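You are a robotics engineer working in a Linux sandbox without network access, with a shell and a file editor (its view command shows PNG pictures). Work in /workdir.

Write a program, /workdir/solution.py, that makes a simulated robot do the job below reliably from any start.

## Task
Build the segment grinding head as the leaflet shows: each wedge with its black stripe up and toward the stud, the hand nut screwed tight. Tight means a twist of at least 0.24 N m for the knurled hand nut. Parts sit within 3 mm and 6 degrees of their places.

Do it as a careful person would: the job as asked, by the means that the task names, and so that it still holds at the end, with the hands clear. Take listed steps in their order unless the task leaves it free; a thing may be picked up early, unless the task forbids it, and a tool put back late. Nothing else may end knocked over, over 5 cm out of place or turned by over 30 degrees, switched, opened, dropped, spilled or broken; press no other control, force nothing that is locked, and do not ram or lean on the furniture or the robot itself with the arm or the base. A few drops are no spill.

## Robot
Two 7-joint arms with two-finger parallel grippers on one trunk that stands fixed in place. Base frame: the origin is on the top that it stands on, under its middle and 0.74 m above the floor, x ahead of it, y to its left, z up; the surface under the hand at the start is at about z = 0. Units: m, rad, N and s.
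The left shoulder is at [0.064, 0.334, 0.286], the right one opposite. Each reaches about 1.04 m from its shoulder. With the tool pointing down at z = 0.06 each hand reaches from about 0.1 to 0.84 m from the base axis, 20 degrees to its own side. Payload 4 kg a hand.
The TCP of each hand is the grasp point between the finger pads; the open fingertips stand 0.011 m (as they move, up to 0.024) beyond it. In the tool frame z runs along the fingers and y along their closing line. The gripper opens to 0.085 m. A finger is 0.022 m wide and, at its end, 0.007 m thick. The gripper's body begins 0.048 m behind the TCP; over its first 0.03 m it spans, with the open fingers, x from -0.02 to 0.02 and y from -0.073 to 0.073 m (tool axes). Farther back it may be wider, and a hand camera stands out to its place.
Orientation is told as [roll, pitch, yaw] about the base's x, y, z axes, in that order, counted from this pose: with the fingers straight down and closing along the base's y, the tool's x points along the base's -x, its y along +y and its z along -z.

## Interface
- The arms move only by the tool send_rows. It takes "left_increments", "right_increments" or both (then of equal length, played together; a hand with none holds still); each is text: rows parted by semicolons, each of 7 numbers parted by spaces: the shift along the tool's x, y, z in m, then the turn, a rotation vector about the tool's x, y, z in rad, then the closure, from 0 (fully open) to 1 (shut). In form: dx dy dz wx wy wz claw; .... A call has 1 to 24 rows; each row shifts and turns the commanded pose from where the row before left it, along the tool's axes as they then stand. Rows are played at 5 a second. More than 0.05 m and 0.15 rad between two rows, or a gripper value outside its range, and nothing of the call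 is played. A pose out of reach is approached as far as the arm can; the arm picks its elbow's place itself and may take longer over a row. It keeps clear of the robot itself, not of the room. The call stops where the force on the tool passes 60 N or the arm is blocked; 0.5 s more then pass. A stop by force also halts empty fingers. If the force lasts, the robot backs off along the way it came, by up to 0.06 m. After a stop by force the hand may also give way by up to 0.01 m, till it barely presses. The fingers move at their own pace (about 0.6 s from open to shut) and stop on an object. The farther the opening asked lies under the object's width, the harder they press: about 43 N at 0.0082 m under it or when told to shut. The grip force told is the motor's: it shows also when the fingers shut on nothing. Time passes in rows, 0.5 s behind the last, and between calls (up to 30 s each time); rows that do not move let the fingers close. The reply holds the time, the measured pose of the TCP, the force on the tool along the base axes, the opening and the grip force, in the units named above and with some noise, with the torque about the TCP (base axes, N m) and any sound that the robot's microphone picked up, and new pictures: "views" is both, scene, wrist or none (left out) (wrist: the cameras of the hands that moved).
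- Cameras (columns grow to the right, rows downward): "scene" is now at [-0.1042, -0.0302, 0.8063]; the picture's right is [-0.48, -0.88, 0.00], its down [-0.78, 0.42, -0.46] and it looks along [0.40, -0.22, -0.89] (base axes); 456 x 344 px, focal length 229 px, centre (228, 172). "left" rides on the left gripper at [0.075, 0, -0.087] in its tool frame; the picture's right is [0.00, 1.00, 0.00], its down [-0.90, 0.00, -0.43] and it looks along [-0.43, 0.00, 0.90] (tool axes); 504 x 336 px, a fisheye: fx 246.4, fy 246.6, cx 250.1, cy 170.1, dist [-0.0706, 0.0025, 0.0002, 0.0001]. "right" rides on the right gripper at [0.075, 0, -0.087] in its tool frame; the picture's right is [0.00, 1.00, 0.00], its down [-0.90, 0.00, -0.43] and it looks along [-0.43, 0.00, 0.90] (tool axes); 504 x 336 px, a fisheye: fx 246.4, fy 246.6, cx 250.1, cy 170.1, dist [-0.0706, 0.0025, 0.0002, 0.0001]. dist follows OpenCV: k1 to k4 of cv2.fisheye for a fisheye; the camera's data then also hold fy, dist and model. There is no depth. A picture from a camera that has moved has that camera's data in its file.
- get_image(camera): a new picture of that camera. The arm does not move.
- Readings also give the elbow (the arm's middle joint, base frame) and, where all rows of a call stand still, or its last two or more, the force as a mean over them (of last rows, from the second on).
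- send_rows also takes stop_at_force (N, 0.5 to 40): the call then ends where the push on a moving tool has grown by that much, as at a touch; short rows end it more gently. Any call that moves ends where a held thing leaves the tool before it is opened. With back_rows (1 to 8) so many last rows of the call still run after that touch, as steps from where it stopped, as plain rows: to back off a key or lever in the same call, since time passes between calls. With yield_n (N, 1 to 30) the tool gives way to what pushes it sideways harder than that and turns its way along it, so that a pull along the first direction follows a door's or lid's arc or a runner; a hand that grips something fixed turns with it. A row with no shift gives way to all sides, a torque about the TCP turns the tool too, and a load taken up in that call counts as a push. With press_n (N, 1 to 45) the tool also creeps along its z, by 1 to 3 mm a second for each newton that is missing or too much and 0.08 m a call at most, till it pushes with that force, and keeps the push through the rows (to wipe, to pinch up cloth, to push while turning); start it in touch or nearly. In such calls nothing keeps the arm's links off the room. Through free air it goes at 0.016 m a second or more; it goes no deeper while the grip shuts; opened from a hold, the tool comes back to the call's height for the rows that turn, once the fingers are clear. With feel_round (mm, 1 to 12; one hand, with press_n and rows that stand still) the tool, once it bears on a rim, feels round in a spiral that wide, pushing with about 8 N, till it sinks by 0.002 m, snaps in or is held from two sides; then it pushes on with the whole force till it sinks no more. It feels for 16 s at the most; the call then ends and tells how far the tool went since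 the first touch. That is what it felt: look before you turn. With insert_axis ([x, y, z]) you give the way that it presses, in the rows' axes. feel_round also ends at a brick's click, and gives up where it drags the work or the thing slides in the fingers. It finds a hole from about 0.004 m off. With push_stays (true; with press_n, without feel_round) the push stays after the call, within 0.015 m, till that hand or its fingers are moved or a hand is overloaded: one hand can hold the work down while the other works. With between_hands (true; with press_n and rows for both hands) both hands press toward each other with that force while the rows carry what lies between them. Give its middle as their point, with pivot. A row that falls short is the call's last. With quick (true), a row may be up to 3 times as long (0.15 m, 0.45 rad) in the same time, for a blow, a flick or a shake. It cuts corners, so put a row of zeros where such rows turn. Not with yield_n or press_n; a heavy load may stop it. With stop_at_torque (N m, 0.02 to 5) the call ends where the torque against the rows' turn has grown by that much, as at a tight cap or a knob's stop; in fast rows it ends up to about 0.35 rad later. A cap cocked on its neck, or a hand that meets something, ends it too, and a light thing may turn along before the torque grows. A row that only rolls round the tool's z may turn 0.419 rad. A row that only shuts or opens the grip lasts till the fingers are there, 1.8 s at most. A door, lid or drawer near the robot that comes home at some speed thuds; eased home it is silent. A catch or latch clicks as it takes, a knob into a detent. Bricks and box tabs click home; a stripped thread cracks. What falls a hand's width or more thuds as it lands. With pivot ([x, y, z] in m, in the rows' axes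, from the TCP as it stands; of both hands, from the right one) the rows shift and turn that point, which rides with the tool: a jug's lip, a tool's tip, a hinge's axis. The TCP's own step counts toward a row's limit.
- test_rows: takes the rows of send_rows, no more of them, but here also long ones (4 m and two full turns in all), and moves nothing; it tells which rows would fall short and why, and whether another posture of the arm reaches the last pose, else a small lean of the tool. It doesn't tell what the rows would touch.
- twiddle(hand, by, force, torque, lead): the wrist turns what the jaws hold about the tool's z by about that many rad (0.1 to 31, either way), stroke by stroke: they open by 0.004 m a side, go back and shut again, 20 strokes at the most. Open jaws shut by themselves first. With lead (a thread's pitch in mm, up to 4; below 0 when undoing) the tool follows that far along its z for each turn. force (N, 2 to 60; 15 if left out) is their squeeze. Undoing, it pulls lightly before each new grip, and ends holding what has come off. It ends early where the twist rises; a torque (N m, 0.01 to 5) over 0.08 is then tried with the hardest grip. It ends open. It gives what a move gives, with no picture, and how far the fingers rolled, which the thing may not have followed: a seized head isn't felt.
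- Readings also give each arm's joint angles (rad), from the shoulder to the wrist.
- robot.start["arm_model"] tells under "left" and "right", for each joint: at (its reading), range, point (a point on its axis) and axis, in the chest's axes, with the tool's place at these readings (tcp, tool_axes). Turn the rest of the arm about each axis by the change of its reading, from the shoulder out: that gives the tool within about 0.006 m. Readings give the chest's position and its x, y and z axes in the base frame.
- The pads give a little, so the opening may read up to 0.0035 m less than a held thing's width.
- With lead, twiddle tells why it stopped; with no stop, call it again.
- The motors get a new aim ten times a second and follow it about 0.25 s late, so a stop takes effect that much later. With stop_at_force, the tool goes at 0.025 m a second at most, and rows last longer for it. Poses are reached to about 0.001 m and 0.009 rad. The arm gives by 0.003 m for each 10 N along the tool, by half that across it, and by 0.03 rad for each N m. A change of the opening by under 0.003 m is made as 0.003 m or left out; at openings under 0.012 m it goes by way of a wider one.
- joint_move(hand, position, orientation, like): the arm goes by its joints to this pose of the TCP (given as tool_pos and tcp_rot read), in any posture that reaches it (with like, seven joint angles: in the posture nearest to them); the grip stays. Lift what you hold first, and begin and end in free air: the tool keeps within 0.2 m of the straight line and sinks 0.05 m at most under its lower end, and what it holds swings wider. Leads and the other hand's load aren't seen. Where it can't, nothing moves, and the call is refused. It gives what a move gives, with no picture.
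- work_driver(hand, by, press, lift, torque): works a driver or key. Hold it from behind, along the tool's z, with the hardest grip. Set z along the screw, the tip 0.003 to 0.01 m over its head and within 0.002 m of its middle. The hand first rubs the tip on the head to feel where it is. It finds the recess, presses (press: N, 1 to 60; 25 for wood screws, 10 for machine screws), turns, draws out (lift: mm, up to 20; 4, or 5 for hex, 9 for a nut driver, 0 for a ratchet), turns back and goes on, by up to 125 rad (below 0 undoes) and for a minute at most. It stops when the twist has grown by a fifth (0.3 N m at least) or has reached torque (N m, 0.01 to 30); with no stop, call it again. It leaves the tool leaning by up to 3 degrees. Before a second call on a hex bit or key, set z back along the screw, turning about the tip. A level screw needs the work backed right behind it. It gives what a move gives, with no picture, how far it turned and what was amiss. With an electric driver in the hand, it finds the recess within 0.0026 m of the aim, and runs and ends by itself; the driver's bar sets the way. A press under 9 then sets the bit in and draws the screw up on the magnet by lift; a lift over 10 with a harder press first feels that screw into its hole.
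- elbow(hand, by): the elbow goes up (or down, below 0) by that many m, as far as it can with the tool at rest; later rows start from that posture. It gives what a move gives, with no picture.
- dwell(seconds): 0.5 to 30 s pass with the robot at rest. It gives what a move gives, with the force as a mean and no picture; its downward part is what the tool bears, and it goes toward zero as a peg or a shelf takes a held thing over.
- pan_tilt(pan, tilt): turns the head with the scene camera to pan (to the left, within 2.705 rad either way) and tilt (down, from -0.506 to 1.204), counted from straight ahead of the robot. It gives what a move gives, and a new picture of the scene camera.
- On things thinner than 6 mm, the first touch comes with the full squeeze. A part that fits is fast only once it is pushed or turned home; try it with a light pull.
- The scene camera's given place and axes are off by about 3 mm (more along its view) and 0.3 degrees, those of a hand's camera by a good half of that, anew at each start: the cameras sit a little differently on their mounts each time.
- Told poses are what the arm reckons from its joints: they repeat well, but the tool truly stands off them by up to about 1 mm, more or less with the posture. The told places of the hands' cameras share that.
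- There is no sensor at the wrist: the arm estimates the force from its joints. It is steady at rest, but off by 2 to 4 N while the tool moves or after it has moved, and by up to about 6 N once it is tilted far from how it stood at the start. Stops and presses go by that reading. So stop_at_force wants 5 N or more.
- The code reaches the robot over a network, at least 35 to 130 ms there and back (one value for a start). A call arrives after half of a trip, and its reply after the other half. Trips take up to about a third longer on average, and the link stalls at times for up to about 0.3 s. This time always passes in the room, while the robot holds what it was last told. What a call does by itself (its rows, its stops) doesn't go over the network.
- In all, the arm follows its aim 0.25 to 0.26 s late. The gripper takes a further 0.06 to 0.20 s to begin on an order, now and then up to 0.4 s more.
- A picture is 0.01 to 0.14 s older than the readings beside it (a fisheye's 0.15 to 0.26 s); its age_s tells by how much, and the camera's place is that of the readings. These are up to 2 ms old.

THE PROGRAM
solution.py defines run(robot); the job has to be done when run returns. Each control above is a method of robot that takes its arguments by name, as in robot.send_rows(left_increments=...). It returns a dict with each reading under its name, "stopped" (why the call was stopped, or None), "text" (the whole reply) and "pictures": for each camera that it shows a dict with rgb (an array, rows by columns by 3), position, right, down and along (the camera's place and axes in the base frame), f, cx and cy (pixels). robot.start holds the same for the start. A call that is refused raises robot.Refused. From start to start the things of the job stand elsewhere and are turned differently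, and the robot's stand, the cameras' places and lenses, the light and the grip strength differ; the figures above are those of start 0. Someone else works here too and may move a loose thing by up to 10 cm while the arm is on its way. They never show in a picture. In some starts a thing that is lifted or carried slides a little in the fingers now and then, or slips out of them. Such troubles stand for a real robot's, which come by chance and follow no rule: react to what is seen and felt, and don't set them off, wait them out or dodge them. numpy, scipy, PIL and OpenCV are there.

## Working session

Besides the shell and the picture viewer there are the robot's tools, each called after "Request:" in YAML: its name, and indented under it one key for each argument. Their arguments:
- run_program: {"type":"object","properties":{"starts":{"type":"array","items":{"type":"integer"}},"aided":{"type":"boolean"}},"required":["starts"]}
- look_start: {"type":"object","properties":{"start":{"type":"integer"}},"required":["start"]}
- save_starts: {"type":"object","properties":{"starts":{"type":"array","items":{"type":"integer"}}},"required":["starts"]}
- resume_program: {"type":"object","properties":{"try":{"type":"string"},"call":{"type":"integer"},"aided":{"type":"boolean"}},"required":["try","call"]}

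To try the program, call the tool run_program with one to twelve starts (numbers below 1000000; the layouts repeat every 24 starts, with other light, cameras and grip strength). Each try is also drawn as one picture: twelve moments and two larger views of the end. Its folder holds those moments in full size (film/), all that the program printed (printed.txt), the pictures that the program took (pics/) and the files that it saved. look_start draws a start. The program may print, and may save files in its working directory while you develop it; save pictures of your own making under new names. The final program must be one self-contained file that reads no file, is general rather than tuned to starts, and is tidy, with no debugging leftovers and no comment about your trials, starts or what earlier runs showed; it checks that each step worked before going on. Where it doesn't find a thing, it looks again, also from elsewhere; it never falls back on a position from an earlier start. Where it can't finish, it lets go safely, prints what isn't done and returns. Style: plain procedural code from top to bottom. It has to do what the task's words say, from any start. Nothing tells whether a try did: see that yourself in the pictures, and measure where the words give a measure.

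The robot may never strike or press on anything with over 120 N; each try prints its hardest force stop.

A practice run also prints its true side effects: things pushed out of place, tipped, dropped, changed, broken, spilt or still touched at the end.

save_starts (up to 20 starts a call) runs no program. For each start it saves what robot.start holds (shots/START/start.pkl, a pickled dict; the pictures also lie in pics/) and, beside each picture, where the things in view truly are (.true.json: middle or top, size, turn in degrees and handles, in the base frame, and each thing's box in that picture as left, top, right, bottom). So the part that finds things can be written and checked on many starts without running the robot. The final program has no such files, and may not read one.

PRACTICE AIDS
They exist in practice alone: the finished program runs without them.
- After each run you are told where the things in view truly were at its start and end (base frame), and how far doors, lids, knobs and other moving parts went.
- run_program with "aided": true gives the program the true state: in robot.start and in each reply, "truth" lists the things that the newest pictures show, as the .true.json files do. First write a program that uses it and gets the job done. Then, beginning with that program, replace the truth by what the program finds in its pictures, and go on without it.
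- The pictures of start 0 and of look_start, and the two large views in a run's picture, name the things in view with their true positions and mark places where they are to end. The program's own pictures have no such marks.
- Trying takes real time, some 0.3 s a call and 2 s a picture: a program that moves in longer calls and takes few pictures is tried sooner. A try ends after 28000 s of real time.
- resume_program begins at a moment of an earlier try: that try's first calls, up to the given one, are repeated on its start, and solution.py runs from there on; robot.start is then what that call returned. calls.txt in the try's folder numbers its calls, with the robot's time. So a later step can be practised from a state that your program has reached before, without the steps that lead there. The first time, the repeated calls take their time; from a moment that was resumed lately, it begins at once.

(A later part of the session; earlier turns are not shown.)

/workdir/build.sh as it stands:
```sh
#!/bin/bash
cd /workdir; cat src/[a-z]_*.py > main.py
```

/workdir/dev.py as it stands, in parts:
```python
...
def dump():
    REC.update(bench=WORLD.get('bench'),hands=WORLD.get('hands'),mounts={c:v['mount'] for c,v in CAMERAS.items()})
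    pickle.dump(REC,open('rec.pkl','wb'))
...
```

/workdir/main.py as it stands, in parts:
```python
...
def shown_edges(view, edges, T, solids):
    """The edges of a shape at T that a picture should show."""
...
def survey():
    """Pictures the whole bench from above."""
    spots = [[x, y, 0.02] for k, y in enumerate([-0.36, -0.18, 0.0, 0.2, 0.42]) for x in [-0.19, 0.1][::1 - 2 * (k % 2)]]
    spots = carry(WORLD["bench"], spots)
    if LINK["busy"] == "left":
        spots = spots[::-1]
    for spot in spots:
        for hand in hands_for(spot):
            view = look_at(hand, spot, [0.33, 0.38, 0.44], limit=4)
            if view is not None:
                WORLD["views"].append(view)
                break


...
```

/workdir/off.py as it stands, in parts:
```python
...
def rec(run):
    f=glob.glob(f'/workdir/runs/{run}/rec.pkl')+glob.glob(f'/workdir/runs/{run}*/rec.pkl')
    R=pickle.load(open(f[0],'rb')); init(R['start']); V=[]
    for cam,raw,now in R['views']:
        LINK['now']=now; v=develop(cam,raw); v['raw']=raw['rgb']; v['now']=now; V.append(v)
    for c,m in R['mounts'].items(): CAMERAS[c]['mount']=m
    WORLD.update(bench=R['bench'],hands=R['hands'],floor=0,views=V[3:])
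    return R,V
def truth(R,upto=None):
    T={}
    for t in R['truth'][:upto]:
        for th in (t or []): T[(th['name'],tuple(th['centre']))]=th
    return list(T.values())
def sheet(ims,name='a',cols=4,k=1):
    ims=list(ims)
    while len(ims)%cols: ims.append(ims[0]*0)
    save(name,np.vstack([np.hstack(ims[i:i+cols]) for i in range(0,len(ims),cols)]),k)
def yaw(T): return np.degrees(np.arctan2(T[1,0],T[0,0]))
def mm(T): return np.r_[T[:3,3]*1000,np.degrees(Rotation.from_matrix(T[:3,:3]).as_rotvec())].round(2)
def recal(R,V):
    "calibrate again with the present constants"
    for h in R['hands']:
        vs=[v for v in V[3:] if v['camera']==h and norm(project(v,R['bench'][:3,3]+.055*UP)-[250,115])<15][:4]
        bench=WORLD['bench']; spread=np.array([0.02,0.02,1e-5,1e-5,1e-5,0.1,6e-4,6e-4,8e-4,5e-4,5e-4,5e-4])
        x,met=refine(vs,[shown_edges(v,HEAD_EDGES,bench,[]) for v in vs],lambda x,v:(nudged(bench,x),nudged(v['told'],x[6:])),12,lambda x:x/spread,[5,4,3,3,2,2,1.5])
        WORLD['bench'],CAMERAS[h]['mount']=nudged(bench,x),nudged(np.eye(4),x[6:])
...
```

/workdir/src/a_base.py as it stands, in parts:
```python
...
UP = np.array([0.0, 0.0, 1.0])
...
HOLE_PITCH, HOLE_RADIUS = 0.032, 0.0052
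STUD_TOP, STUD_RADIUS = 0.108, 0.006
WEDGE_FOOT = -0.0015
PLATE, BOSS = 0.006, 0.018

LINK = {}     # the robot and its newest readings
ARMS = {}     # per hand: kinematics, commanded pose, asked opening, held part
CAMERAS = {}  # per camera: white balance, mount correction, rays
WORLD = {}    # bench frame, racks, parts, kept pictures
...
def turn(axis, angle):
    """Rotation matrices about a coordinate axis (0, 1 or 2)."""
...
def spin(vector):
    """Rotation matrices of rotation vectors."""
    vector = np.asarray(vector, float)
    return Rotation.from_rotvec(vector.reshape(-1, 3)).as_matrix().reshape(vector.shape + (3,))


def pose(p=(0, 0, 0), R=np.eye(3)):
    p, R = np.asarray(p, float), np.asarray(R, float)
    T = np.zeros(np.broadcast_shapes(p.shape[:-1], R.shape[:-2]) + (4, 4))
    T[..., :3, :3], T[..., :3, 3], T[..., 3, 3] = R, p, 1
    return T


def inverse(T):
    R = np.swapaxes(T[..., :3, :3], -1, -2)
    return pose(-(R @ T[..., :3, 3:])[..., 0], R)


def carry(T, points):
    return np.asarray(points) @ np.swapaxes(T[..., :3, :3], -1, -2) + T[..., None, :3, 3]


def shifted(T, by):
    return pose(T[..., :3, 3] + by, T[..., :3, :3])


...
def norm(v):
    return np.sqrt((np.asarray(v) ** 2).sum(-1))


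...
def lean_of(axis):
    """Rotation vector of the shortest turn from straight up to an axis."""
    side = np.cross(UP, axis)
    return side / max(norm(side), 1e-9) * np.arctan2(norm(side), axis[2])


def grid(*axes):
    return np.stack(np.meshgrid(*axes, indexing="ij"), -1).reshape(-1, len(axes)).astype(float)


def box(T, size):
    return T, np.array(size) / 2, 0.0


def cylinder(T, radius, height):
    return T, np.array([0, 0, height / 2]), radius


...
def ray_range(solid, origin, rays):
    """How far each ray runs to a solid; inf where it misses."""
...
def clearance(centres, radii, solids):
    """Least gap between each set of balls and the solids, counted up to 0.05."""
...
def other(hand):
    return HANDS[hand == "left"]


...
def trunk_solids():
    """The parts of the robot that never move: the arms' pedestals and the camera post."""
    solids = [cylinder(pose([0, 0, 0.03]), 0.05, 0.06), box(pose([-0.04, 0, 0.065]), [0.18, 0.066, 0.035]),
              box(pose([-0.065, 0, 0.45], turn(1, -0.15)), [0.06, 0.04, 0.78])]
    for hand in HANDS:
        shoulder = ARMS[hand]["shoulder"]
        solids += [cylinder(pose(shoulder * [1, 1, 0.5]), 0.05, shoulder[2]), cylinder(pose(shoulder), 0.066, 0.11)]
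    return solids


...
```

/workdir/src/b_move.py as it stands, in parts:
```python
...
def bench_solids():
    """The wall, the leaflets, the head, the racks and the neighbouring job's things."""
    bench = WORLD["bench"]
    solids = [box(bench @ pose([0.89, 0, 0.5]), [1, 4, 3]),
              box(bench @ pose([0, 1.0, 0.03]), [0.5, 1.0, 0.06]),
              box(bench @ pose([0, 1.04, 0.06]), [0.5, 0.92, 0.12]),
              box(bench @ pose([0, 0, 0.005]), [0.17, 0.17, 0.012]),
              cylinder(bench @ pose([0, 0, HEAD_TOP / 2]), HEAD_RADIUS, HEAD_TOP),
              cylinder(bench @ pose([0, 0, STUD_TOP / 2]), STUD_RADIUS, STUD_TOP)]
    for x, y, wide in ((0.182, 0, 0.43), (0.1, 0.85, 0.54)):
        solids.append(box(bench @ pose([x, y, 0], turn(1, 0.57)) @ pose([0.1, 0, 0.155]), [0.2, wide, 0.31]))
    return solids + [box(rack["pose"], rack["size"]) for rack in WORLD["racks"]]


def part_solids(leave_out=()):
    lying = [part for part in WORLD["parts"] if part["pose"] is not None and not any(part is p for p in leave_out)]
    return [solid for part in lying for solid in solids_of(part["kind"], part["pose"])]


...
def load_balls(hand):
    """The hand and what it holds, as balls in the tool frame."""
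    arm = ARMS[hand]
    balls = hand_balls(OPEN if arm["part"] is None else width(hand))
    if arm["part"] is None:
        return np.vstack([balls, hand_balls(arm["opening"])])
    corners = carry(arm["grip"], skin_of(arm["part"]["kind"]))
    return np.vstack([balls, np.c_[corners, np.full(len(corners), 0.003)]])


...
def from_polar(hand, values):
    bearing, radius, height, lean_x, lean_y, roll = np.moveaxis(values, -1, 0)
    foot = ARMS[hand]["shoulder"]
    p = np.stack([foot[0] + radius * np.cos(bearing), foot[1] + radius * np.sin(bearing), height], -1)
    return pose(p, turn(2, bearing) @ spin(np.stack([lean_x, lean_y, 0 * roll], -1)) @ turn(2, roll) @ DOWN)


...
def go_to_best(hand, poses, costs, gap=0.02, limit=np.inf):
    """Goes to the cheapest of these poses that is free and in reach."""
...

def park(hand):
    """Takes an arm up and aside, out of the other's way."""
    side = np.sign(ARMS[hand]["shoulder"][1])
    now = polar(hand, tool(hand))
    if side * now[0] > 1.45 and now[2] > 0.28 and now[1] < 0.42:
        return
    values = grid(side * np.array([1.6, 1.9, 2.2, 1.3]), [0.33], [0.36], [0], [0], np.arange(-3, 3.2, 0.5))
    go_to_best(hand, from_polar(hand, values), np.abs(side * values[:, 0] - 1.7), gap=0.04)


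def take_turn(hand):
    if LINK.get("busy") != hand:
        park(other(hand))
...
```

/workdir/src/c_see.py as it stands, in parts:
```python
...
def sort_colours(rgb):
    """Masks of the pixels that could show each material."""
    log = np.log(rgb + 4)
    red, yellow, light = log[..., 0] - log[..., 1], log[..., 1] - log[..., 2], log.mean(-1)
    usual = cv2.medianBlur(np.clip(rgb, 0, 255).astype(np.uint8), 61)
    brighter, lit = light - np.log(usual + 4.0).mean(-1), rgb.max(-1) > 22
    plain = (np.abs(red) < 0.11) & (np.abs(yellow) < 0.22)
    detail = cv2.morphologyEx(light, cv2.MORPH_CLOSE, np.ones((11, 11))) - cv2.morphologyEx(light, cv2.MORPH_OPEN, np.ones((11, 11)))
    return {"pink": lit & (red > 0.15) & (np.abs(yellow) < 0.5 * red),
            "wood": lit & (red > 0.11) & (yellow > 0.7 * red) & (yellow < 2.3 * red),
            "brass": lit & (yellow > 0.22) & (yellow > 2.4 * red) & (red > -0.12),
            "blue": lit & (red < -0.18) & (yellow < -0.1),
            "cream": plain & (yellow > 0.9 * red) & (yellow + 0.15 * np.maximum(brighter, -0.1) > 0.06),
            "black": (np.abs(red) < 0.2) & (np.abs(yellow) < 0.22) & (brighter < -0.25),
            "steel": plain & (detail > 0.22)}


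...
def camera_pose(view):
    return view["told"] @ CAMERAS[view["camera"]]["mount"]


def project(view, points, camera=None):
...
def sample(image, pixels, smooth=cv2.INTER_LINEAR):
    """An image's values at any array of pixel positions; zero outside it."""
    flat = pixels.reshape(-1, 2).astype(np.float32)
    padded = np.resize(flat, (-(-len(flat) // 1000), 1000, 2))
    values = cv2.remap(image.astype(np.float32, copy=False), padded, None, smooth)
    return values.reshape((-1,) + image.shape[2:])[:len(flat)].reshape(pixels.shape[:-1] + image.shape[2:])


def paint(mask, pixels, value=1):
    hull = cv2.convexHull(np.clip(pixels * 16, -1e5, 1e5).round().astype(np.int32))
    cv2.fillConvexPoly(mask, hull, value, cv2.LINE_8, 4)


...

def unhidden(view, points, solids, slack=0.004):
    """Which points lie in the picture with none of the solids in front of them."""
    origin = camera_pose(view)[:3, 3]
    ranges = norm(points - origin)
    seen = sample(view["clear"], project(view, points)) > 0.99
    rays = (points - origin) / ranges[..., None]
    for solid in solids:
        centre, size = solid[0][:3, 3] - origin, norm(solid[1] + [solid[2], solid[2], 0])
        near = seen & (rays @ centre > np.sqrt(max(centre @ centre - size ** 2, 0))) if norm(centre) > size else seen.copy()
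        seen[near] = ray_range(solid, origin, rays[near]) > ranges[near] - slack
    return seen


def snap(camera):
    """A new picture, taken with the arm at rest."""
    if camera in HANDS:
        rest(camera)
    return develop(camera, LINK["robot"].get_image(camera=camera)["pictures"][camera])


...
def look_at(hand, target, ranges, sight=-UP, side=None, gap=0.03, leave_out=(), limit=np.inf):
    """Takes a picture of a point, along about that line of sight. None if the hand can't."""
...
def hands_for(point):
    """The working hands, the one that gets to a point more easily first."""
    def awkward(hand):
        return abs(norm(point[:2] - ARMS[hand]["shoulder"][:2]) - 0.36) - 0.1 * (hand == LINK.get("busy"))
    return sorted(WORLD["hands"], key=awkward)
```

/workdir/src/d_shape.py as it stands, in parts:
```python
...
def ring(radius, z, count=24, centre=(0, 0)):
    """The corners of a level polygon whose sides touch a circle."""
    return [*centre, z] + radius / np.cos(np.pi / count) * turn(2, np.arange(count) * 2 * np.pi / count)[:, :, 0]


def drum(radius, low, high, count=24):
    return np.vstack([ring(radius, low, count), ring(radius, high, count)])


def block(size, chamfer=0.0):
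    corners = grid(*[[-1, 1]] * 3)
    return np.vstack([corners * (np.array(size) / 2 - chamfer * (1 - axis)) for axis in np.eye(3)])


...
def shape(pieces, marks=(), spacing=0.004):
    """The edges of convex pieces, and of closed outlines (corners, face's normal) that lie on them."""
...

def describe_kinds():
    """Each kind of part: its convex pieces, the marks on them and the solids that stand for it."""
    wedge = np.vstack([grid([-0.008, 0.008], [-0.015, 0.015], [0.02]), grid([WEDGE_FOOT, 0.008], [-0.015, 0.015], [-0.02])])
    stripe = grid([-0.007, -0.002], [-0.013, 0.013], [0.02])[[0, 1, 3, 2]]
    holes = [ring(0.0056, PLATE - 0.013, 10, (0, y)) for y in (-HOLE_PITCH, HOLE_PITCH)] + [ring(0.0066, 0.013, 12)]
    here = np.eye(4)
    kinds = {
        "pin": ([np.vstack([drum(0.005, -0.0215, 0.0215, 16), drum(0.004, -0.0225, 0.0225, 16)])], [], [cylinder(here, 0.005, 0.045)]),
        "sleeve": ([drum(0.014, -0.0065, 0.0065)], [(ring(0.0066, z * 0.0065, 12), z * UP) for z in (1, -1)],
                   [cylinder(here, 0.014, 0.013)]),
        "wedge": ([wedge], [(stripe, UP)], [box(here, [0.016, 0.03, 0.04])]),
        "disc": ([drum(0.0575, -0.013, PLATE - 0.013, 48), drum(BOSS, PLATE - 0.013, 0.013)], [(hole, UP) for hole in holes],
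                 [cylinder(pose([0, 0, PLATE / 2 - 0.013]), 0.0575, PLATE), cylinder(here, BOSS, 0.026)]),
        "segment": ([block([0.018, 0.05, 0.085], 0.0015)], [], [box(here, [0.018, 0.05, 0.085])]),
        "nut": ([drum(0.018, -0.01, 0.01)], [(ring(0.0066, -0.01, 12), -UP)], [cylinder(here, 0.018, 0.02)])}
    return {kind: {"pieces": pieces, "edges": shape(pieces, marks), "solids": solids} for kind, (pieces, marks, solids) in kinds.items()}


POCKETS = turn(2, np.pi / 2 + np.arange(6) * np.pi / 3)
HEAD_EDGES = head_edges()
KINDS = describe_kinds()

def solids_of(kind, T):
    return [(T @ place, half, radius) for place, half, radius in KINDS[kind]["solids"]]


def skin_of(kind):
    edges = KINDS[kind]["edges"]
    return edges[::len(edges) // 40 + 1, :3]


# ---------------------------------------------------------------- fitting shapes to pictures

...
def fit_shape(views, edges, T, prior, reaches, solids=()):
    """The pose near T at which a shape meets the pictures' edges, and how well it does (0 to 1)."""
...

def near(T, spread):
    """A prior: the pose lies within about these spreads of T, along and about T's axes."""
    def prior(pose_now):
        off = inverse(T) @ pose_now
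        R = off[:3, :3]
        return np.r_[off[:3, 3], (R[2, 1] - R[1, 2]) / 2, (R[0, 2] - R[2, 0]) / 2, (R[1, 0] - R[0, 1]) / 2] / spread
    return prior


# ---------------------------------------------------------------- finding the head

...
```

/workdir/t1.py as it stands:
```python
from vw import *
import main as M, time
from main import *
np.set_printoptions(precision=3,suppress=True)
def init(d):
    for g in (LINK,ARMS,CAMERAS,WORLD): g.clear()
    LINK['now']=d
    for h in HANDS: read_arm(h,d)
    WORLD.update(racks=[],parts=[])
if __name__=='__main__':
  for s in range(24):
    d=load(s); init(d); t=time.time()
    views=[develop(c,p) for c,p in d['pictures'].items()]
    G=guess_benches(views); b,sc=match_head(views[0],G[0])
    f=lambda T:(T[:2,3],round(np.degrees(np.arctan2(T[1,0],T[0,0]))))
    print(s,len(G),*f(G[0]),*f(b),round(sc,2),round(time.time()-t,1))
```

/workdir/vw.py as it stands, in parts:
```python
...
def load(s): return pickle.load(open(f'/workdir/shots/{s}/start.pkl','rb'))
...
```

View /workdir/view/a.png

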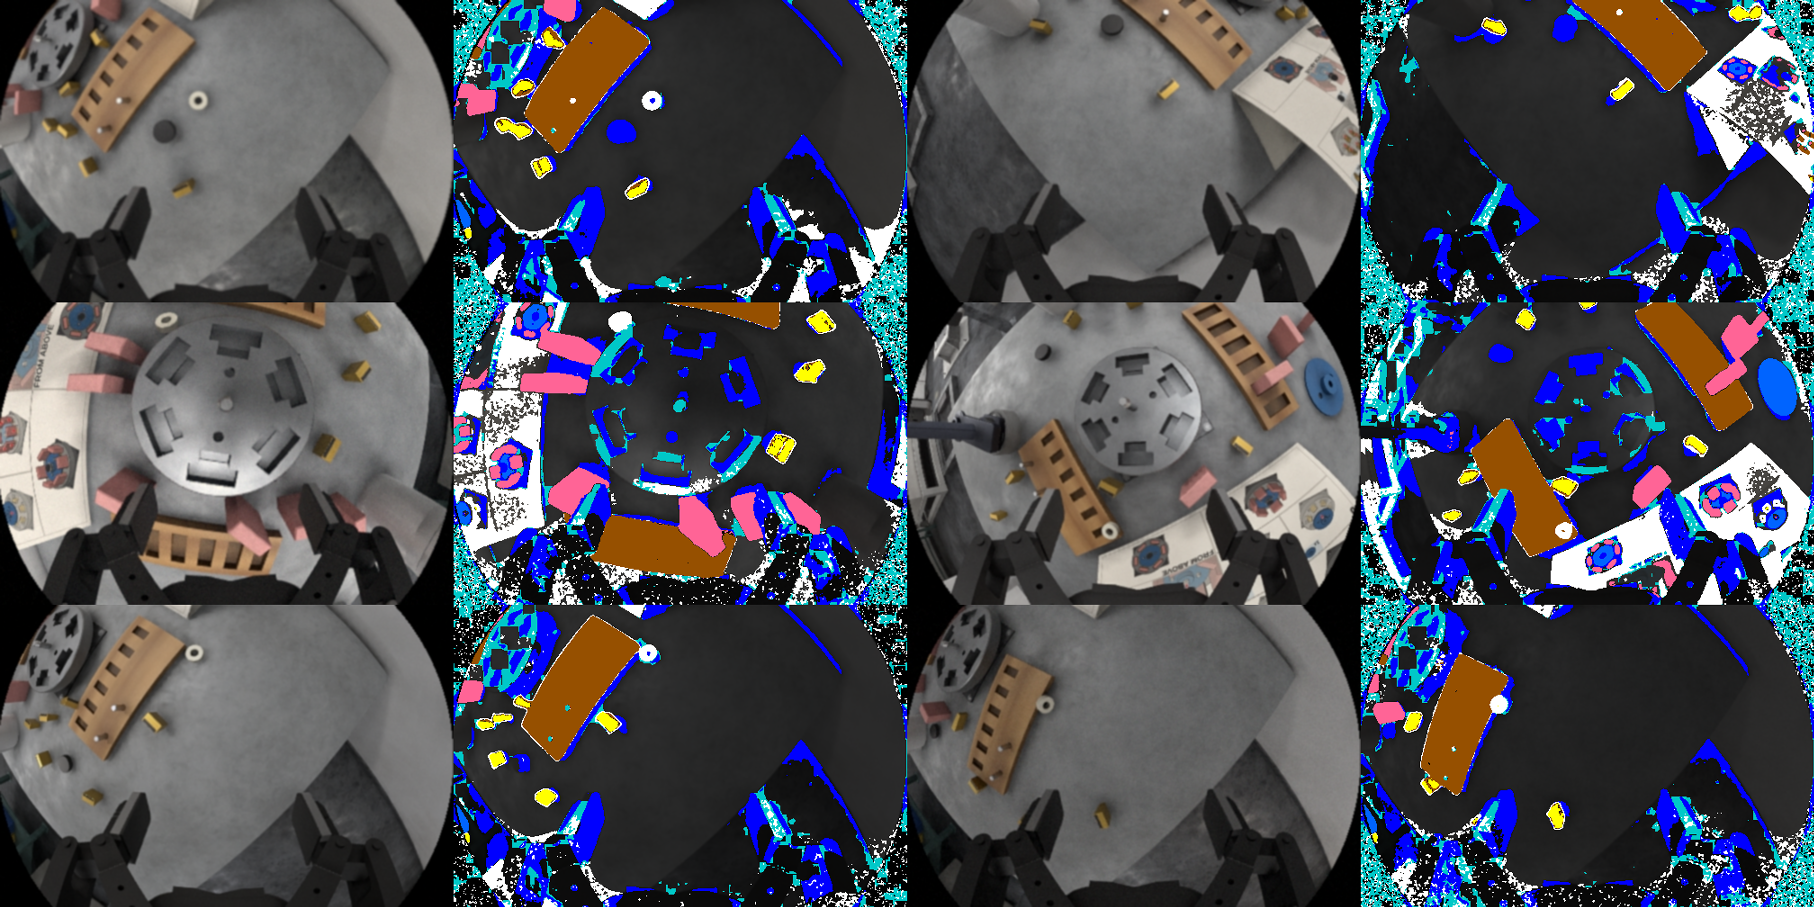

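```bash
cd /workdir; python - <<'EOF'
p='/workdir/src/c_see.py'; s=open(p).read()
s=s.replace("(yellow < 2.3 * red)","(yellow < 2.1 * red)").replace("(yellow > 2.4 * red)","(yellow > 2.0 * red)")
i=s.index('def unhidden'); j=s.index('def snap')
s=s[:i]+'''def free_range(origin, rays, solids):
    """How far each ray runs before it meets one of the solids."""
    ranges = np.full(rays.shape[:-1], 9.0)
    for solid in solids:
        centre, size = solid[0][:3, 3] - origin, norm(solid[1] + [solid[2], solid[2], 0])
        toward_it = rays @ centre > (np.sqrt(centre @ centre - size ** 2) if norm(centre) > size else -9)
        if toward_it.any():
            ranges[toward_it] = np.minimum(ranges[toward_it], ray_range(solid, origin, rays[toward_it]))
    return ranges


def unhidden(view, points, solids, slack=0.003):
    """Which points lie in the picture with none of the solids in front of them."""
    origin = camera_pose(view)[:3, 3]
    ranges = norm(points - origin)
    seen = sample(view["clear"], project(view, points)) > 0.99
    return seen & (free_range(origin, (points - origin) / ranges[..., None], solids) > ranges - slack)


'''+s[j:]
open(p,'w').write(s)

p='/workdir/src/a_base.py'; s=open(p).read()
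s=s.replace("WEDGE_FOOT = -0.0015\n","WEDGE_HALF, WEDGE_SLOPE = 0.0077, np.radians(7)\n")
s=s.replace('''    side = np.cross(UP, axis)
    return side / max(norm(side), 1e-9) *''','''    side = np.cross(UP, axis) + [1e-12, 0, 0]
    return side / norm(side) *''')
open(p,'w').write(s)

p='/workdir/src/d_shape.py'; s=open(p).read()
i=s.index('def describe_kinds'); j=s.index('POCKETS = ')
s=s[:i]+'''def describe(colour, pieces, solids, downs, marks=(), twins=(), spacing=0.004):
    """A kind of thing. It can rest with any of downs pointing down; turned by a twin, it looks nearly the same."""
    edges, corners = shape(pieces, marks, spacing), np.vstack(pieces)
    outline = np.vstack([corners, shape(pieces, [], spacing)[:, :3]])
    skin = [0]
    while len(skin) < 28:
        skin.append(norm(outline[:, None] - outline[skin]).min(1).argmax())
    return {"colour": colour, "edges": edges, "corners": corners, "skin": outline[skin], "solids": solids,
            "size": np.ptp(corners, axis=0), "twins": [np.eye(3), *twins],
            "rests": np.array([spin(lean_of(-np.array(down, float))).T for down in downs])}


def describe_kinds():
    here, X, Y = np.eye(4), np.array([1, 0, 0]), np.array([0, 1, 0])
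    flips = [turn(axis, np.pi) for axis in range(3)]
    foot = 0.04 * np.tan(WEDGE_SLOPE) - WEDGE_HALF
    wedge = np.vstack([grid([-WEDGE_HALF, WEDGE_HALF], [-0.015, 0.015], [0.02]), grid([foot, WEDGE_HALF], [-0.015, 0.015], [-0.02])])
    stripe = grid([-0.0072, -0.0028], [-0.013, 0.013], [0.02])[[0, 1, 3, 2]]
    holes = [ring(0.006, PLATE - 0.013, 10, (x, 0)) for x in (-HOLE_PITCH, HOLE_PITCH)] + [ring(0.0065, 0.013, 12)]
    kinds = {
        "pin": describe("steel", [np.vstack([drum(0.005, -0.0215, 0.0215, 16), drum(0.004, -0.0225, 0.0225, 16)])],
                        [cylinder(here, 0.005, 0.045)], [-UP, X]),
        "sleeve": describe("cream", [drum(0.014, -0.0065, 0.0065)], [cylinder(here, 0.014, 0.013)], [-UP, X],
                           [(ring(0.0065, z * 0.0065, 12), z * UP) for z in (1, -1)]),
        "wedge": describe("brass", [wedge], [box(here, [2 * WEDGE_HALF, 0.03, 0.04])],
                          [-UP, UP, X, Y, -Y, [-np.cos(WEDGE_SLOPE), 0, -np.sin(WEDGE_SLOPE)]], [(stripe, UP)], flips, 0.003),
        "disc": describe("blue", [drum(0.0575, -0.013, PLATE - 0.013, 48), drum(BOSS, PLATE - 0.013, 0.013)],
                         [cylinder(pose([0, 0, PLATE / 2 - 0.013]), 0.0575, PLATE), cylinder(here, BOSS, 0.026)],
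                         [-UP, UP], [(hole, UP) for hole in holes], turn(2, np.arange(1, 12) * np.pi / 12)),
        "segment": describe("pink", [block([0.018, 0.05, 0.085], 0.001)], [box(here, [0.018, 0.05, 0.085])], [-UP, X, Y]),
        "nut": describe("black", [drum(0.018, -0.01, 0.01)], [cylinder(here, 0.018, 0.02)], [-UP, UP, X],
                        [(ring(0.006, -0.01, 12), -UP)], flips[:1])}
    for kind, size in (("wedge rack", [0.244, 0.112, 0.018]), ("segment rack", [0.25, 0.078, 0.018])):
        kinds[kind] = describe("wood", [block(size)], [box(here, size)], [-UP], spacing=0.008)
    return kinds


'''+s[j:]
i=s.index('def skin_of'); j=s.index('# ---------------------------------------------------------------- fitting')
s=s[:i].rstrip('\n')+'\n\n\n'+s[j:]
i=s.index('def near('); j=s.index('# ---------------------------------------------------------------- finding the head')
s=s[:i]+'''def near(T, spread, axes=np.eye(3)):
    """A prior: the pose lies within about these spreads of T, along and about the axes."""
    def prior(found):
        R = found[:3, :3] @ T[:3, :3].T
        turned = np.array([R[2, 1] - R[1, 2], R[0, 2] - R[2, 0], R[1, 0] - R[0, 1]]) / 2
        return np.r_[(found[:3, 3] - T[:3, 3]) @ axes, turned @ axes] / spread
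    return prior


'''+s[j:]
open(p,'w').write(s)

p='/workdir/src/b_move.py'; s=open(p).read()
s=s.replace('''    return solids + [box(rack["pose"], rack["size"]) for rack in WORLD["racks"]]''','''    return solids''')
s=s.replace('"""The wall, the leaflets, the head, the racks and the neighbouring job\'s things."""','"""The wall, the leaflets, the head and the neighbouring job\'s things."""')
s=s.replace('box(bench @ pose([0, 1.0, 0.03]), [0.5, 1.0, 0.06]),','box(bench @ pose([0.05, 0.985, 0.025]), [0.4, 1.0, 0.05]),')
s=s.replace('box(bench @ pose([0, 1.04, 0.06]), [0.5, 0.92, 0.12]),','box(bench @ pose([0.05, 1.04, 0.06]), [0.4, 0.92, 0.12]),')
s=s.replace('skin_of(arm["part"]["kind"])','KINDS[arm["part"]["kind"]]["skin"]')
i=s.index('def park')
s=s[:i]+'''def park(hand):
    """Takes an arm up and aside, out of the other's way."""
    side = np.sign(ARMS[hand]["shoulder"][1])
    values = grid(side * np.arange(1.3, 3.1, 0.25), [0.33, 0.28], [0.36], [0], [0], np.arange(-3, 3.2, 0.5))
    return go_to_best(hand, from_polar(hand, values), np.abs(side * values[:, 0] - 1.7), gap=0.04)


def take_turn(hand):
    if LINK["busy"] != hand:
        park(other(hand))
        LINK["busy"] = hand
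'''
open(p,'w').write(s)
EOF
cat > src/e_find.py <<'EOF'


# ---------------------------------------------------------------- finding the parts

def clues_for(kind, views, leave_out=()):
    """Per view and pixel: how surely it shows a new thing of this kind, whether it tells anything, and the free range."""
    colour, clues = KINDS[kind]["colour"], []
    alike = [part for part in WORLD["parts"] if part["pose"] is not None and KINDS[part["kind"]]["colour"] == colour]
    solids = trunk_solids() + bench_solids() + part_solids([*leave_out, *alike])
    for view in views:
        camera, tells = camera_pose(view), view["clear"].astype(np.uint8)
        for part in alike:
            if not any(part is p for p in leave_out):
                paint(tells, project(view, carry(part["pose"], KINDS[part["kind"]]["corners"] * 1.04)), 0)
        rays = CAMERAS[view["camera"]]["rays"][1::3, 1::3] @ camera[:3, :3].T
        ranges = cv2.resize(free_range(camera[:3, 3], rays, solids + view["arms"]), tells.shape[::-1], interpolation=cv2.INTER_NEAREST)
        shows = cv2.GaussianBlur(view["colours"][colour].astype(np.float32), (0, 0), 0.8)
        clues.append((view, np.dstack([shows * tells, tells, cv2.erode(ranges, np.ones((3, 3)))]).astype(np.float32)))
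    return clues


def votes(clues, points):
    """In how many views each point shows the colour, and in how many it could."""
    counts = np.zeros(points.shape[:-1] + (2,))
    for view, clue in clues:
        values = sample(clue, project(view, points))
        counts += values[..., :2] * (norm(points - camera_pose(view)[:3, 3]) < values[..., 2] + 0.002)[..., None]
    return counts[..., 0], counts[..., 1]


def filling(kind, clues, poses):
    """How well things at these poses stay within the coloured pixels (0 to 1)."""
    skin = KINDS[kind]["skin"]
    hits, chances = votes(clues, carry(poses, skin * (1 - 0.003 / KINDS[kind]["size"])))
    return (hits.sum(-1) + 0.05 * len(skin)) / (chances.sum(-1) + 0.1 * len(skin))


def lowest(kind, poses):
    return carry(poses, KINDS[kind]["corners"])[..., 2].min(-1)


def guess_poses(kind, clues, seed):
    """Poses of a thing round a seed point that fill the colour well: one for each way to rest, and some leaning ones."""
    random, rests, reach = np.random.default_rng(0), KINDS[kind]["rests"], KINDS[kind]["size"].max() / 2
    leans = np.arange(len(rests) + 2 * (KINDS[kind]["colour"] != "wood")) >= len(rests)
    count = (len(leans), 360)
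    R = np.concatenate([np.repeat(rests[:, None], count[1], 1), spin(random.normal(0, 2, (leans.sum(), count[1], 3)))])
    poses = pose(seed + random.uniform(-0.8, 0.8, count + (3,)) * reach, turn(2, random.uniform(0, 2 * np.pi, count)) @ R)
    poses[:, ::2, 2, 3] -= lowest(kind, poses[:, ::2])
    for scale in (0.3, 0.2, 0.14, 0.09, 0.06, 0.035, 0.02, 0):
        poses[..., 2, 3] -= np.minimum(lowest(kind, poses), 0)
        scores = filling(kind, clues, poses)
        best = np.take_along_axis(poses, np.argsort(-scores)[:, :8, None, None], 1)
        noise = random.normal(0, scale, (len(leans), 128, 6)) * (np.arange(128) >= 8)[:, None]
        noise[~leans, :, 3:5] = 0
        poses = np.tile(best, (1, 16, 1, 1))
        poses = pose(poses[..., :3, 3] + noise[..., :3] * reach * [0.7, 0.7, 0.35], spin(1.5 * noise[..., 3:]) @ poses[..., :3, :3])
    scores = scores.max(1)
    return [T for T, score in zip(poses[:, 0], scores) if score > max(scores.max() - 0.08, 0.5)]


def rested(kind, T):
    """The pose T, set level and down on the table where it nearly is so, and the spreads that then remain."""
    downs = KINDS[kind]["rests"][:, 2] @ T[:3, :3].T
    if kind in ROUND:
        flat = T[:3, 2] * UP @ UP * T[:3, 2] - UP
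        downs = np.array([T[:3, 2] * np.sign(T[2, 2]), -flat / (norm(flat) + 1e-9)])
    up = downs[np.abs(downs[:, 2]).argmax() if kind == "segment" else downs[:, 2].argmax()]
    if abs(up[2]) < np.cos(0.12):
        return T, np.array([0.004, 0.004, 0.004, 0.2, 0.2, 0.2])
    T = pose(T[:3, 3], spin(-lean_of(up * np.sign(up[2]))) @ T[:3, :3])
    if lowest(kind, T) > 0.004:
        return T, np.array([0.004, 0.004, 0.004, 0.004, 0.004, 0.2])
    return shifted(T, -lowest(kind, T) * UP), np.array([0.004, 0.004, 1e-4, 0.001, 0.001, 0.2])


def settle(kind, views, T, solids):
    """Fits a thing's edges, starting at T and at its twins. Gives the best pose and how well it fits."""
    edges, fits = KINDS[kind]["edges"], []
    for twin in KINDS[kind]["twins"]:
        start, spread = rested(kind, T @ pose(R=twin))
        fits.append(fit_shape(views, edges, start, near(start, spread), [3, 2], solids + solids_of(kind, start)))
    start, spread = rested(kind, max(fits, key=lambda fit: fit[1])[0])
    T, met = fit_shape(views, edges, start, near(start, spread), [2, 1.5, 1.5], solids + solids_of(kind, start))
    return T, met * (0.93 if spread[3] > 0.1 else 1)


def best_clues(clues, point, count):
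    """The clues of the nearest views that show a point."""
    costs = [norm(camera_pose(view)[:3, 3] - point) + 1 - votes([(view, clue)], point + block([0.02] * 3))[1].mean() for view, clue in clues]
    return [clues[i] for i in np.argsort(costs)[:count] if costs[i] < 1.3]


def identify(kind, clues, seed):
    """The pose of the thing at a seed point, and how credible it is."""
    clues = best_clues(clues, seed, 6)
    views, solids = [view for view, _ in clues], trunk_solids() + bench_solids() + part_solids()
    best = (None, 0.0)
    for guess in guess_poses(kind, clues, seed) if len(clues) > 1 else []:
        T, met = settle(kind, views, guess, solids)
        score = met * filling(kind, clues, T)
        if score > best[1] and clearance(carry(T, KINDS[kind]["skin"] * 0.5), 0.0, solids) > -0.009:
            best = (T, score)
    return best


def spot(kind, views, low, high):
    """Gives poses to the missing things of a kind that the views show between two corners on the bench."""
    cell = 0.005 if KINDS[kind]["size"].min() < 0.02 and KINDS[kind]["size"].max() < 0.05 else 0.008
    axes = [np.arange(a, b, cell) for a, b in zip(low, high)] + [np.arange(0.006, 0.095, 0.01)]
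    points = carry(WORLD["bench"], grid(*axes)).reshape(*map(len, axes), 3)
    likely = np.ones(points.shape[:-1])
    blur = np.sort(KINDS[kind]["size"])[1] / 4 / cell
    for part in [part for part in WORLD["parts"] if part["kind"] == kind and part["pose"] is None]:
        clues, open_cells = clues_for(kind, views), likely > 0.45
        hits, chances = votes(clues, points[open_cells])
        likely[open_cells], likely[~open_cells] = hits / (chances + 0.8), 0
        merit, found = ndimage.gaussian_filter(likely * (likely > 0.45), [blur, blur, 0.4]), []
        while len(found) < 6 and merit.max() > 0.15 and not any(score > 0.55 for _, score in found):
            seed = points[np.unravel_index(merit.argmax(), merit.shape)]
            merit[norm(points - seed) < 0.012 + KINDS[kind]["size"].max() / 3] = 0
            found.append(identify(kind, clues, seed))
        T, score = max(found + [(None, 0.0)], key=lambda fit: fit[1])
        if score < 0.3:
            return
        part["pose"], part["score"] = T, score


def survey():
    """Pictures the whole bench from above."""
    spots = [[x, y, 0.02] for k, y in enumerate([-0.36, -0.18, 0.0, 0.2, 0.4]) for x in [-0.17, 0.11][::1 - 2 * (k % 2)]]
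    spots = carry(WORLD["bench"], spots)
    if LINK["busy"] == "left":
        spots = spots[::-1]
    for spot in spots:
        for hand in hands_for(spot):
            view = look_at(hand, spot, [0.33, 0.38, 0.44], limit=4)
            if view is not None:
                WORLD["views"].append(view)
                break
EOF
sed -i 's/^KINDS = describe_kinds()/KINDS = describe_kinds()\nROUND = ("pin", "sleeve", "disc", "nut")/' src/d_shape.py; ./build.sh
cat > t3.py <<'EOF'
from off import *
N={'grinding segment':'segment','brass wedge':'wedge','clamp disc':'disc','nylon sleeve':'sleeve','drive pin':'pin','knurled hand nut':'nut'}
for run in sys.argv[1:]:
    R,V=rec(run); recal(R,V); print('==',run); t0=time.time(); TR=truth(R)
    for kind,n in (('wedge rack',1),('segment rack',1),('disc',1),('segment',6),('wedge',6),('sleeve',1),('nut',1)):
        WORLD['parts']+=[{'kind':kind,'pose':None} for _ in range(n)]; t=time.time()
        lo,hi=[-0.34,-0.48],[0.3,0.48]
        if kind=='wedge rack': hi[1]=-0.1
        if kind=='segment rack': lo[1]=0.1
        spot(kind,V[3:],lo,hi); out=[]
        for p in WORLD['parts'][-n:]:
            T=p['pose']
            if T is None: out.append('NONE'); continue
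            c=[t_ for t_ in TR if N.get(t_['name'])==kind]
            if not c: out.append('%.2f %s'%(p['score'],mm(inverse(WORLD['bench'])@T)[[0,1,2]].round())); continue
            c=min(c,key=lambda c:norm(c['centre']-T[:3,3])); per={'segment':180,'wedge':360,'disc':180}.get(kind,0)
            dy=(yaw(T)-c['yaw']+per/2)%per-per/2 if per else 0; tilt=np.degrees(np.arccos(np.clip(T[2,2] if kind in('wedge','disc','nut') else abs(T[2,2]),-1,1)))
            out.append('%.2f(%.1f %.0f %.0f%s)'%(p['score'],1000*norm(c['centre']-T[:3,3]),dy,tilt-c['tilt'],'*' if c['tilt'] else ''))
        print(' ',kind,*out,'%.0fs'%(time.time()-t))
    pickle.dump(WORLD['parts'],open(f'view/parts_{run}.pkl','wb'))
EOF
python t3.py 009_start0 010_start12
```

```text
== 009_start0
  wedge rack 0.76 [  29. -196.    9.] 1s
  segment rack 0.47 [ 12. 200.   9.] 1s
  disc 0.61(0.7 0 0) 1s
  segment 0.63(1.1 -0 0) 0.60(1.1 1 0) 0.62(1.7 0 0) 0.69(1.3 -0 0) 0.67(0.7 0 0) NONE 4s
  wedge 0.55(0.6 0 0) 0.55(0.8 1 0) 0.51(1.5 0 180) 0.54(1.3 -0 0) 0.47(1.4 -1 0) 0.61(1.2 0 180) 23s
  sleeve NONE 2s
  nut 0.55 [   6. -314.   10.] 2s
== 010_start12
  wedge rack NONE 1s
  segment rack 0.43 [  8. 201.   9.] 1s
  disc 0.57(2.8 0 0) 2s
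  segment 0.63(0.7 -0 0) 0.57(0.6 -1 0) 0.62(0.7 -0 0) 0.59(0.6 -0 0) 0.59(0.7 0 0) 0.62(1.3 0 0) 5s
  wedge 0.56(0.2 -0 0) 0.64(5.7 180 180) 0.58(5.5 179 180) 0.54(0.8 0 0) 0.53(0.6 0 0) 0.42(3.7 -174 100*) 11s
  sleeve 0.33(89.0 0 49) 2s
  nut 0.55(0.7 0 0) 2s
```

```bash
cd /workdir; cat >> off.py <<'EOF'
def crop(v,c,fits=(),r=0.04,size=220,solids=()):
    p=project(v,np.array(c,float)); k=size/(2*r/norm(camera_pose(v)[:3,3]-c)*246)
    A=np.array([[k,0,size/2-k*p[0]],[0,k,size/2-k*p[1]]]); im=cv2.warpAffine(np.clip(v['rgb']*1.3,0,255).astype(np.uint8),A,(size,size),flags=cv2.INTER_CUBIC)
    for E,T,own in fits:
        sh=shown_edges(v,E,T,list(own)+list(solids))
        if len(sh):
            for q in project(v,carry(T,sh[:,:3])): cv2.circle(im,tuple((A@[*q,1]).round().clip(-999,999).astype(int).tolist()),1,(0,255,0),-1)
    return im
def pf(kind,T): return (KINDS[kind]['edges'],T,solids_of(kind,T))
def nearest(V,c,n): 
    vs=sorted([v for v in V if unhidden(v,np.array(c,float)[None],[])[0]],key=lambda v:norm(v['told'][:3,3]-c))[:n]
    return (vs*n)[:n]
EOF
cat > t4.py <<'EOF'
from off import *
R,V=rec('009_start0'); recal(R,V); WORLD['parts']=pickle.load(open('view/parts_009_start0.pkl','rb')); ims=[]
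P=WORLD['parts']
for p,r in ((P[0],.15),(P[1],.15),(P[3],.06),(P[10],.03)):
    ims+=[crop(v,p['pose'][:3,3],[pf(p['kind'],p['pose'])],r,300) for v in nearest(V[3:],p['pose'][:3,3],3)]
for t in truth(R):
    if t['name'] in('grinding segment','nylon sleeve') and min(norm(p['pose'][:3,3]-t['centre']) for p in P if p['pose'] is not None)>0.01:
        kind=t['name'].split()[1]; c=np.array(t['centre']); T=pose(c,turn(2,np.radians(t['yaw']))); cl=best_clues(clues_for(kind,V[3:]),c,6)
        print(kind,c,len(cl),filling(kind,cl,T),votes(cl,c[None]),identify(kind,cl,c)[1],settle(kind,[v for v,_ in cl],T,bench_solids())[1])
        ims+=[crop(v,c,[pf(kind,T)],.06 if kind=='segment' else .03,300) for v,_ in (cl*3)[:3]]
sheet(ims,cols=6)
EOF
python t4.py
```

```text
segment [ 0.534 -0.137  0.043] 3 0.9690889746947129 (array([2.]), array([2.])) 0.17127305049135905 0.7098867300437992
sleeve [ 0.372 -0.701  0.007] 6 0.8886089511038984 (array([3.982]), array([5.781])) 0.5798538497948563 0.6563100016280716
```

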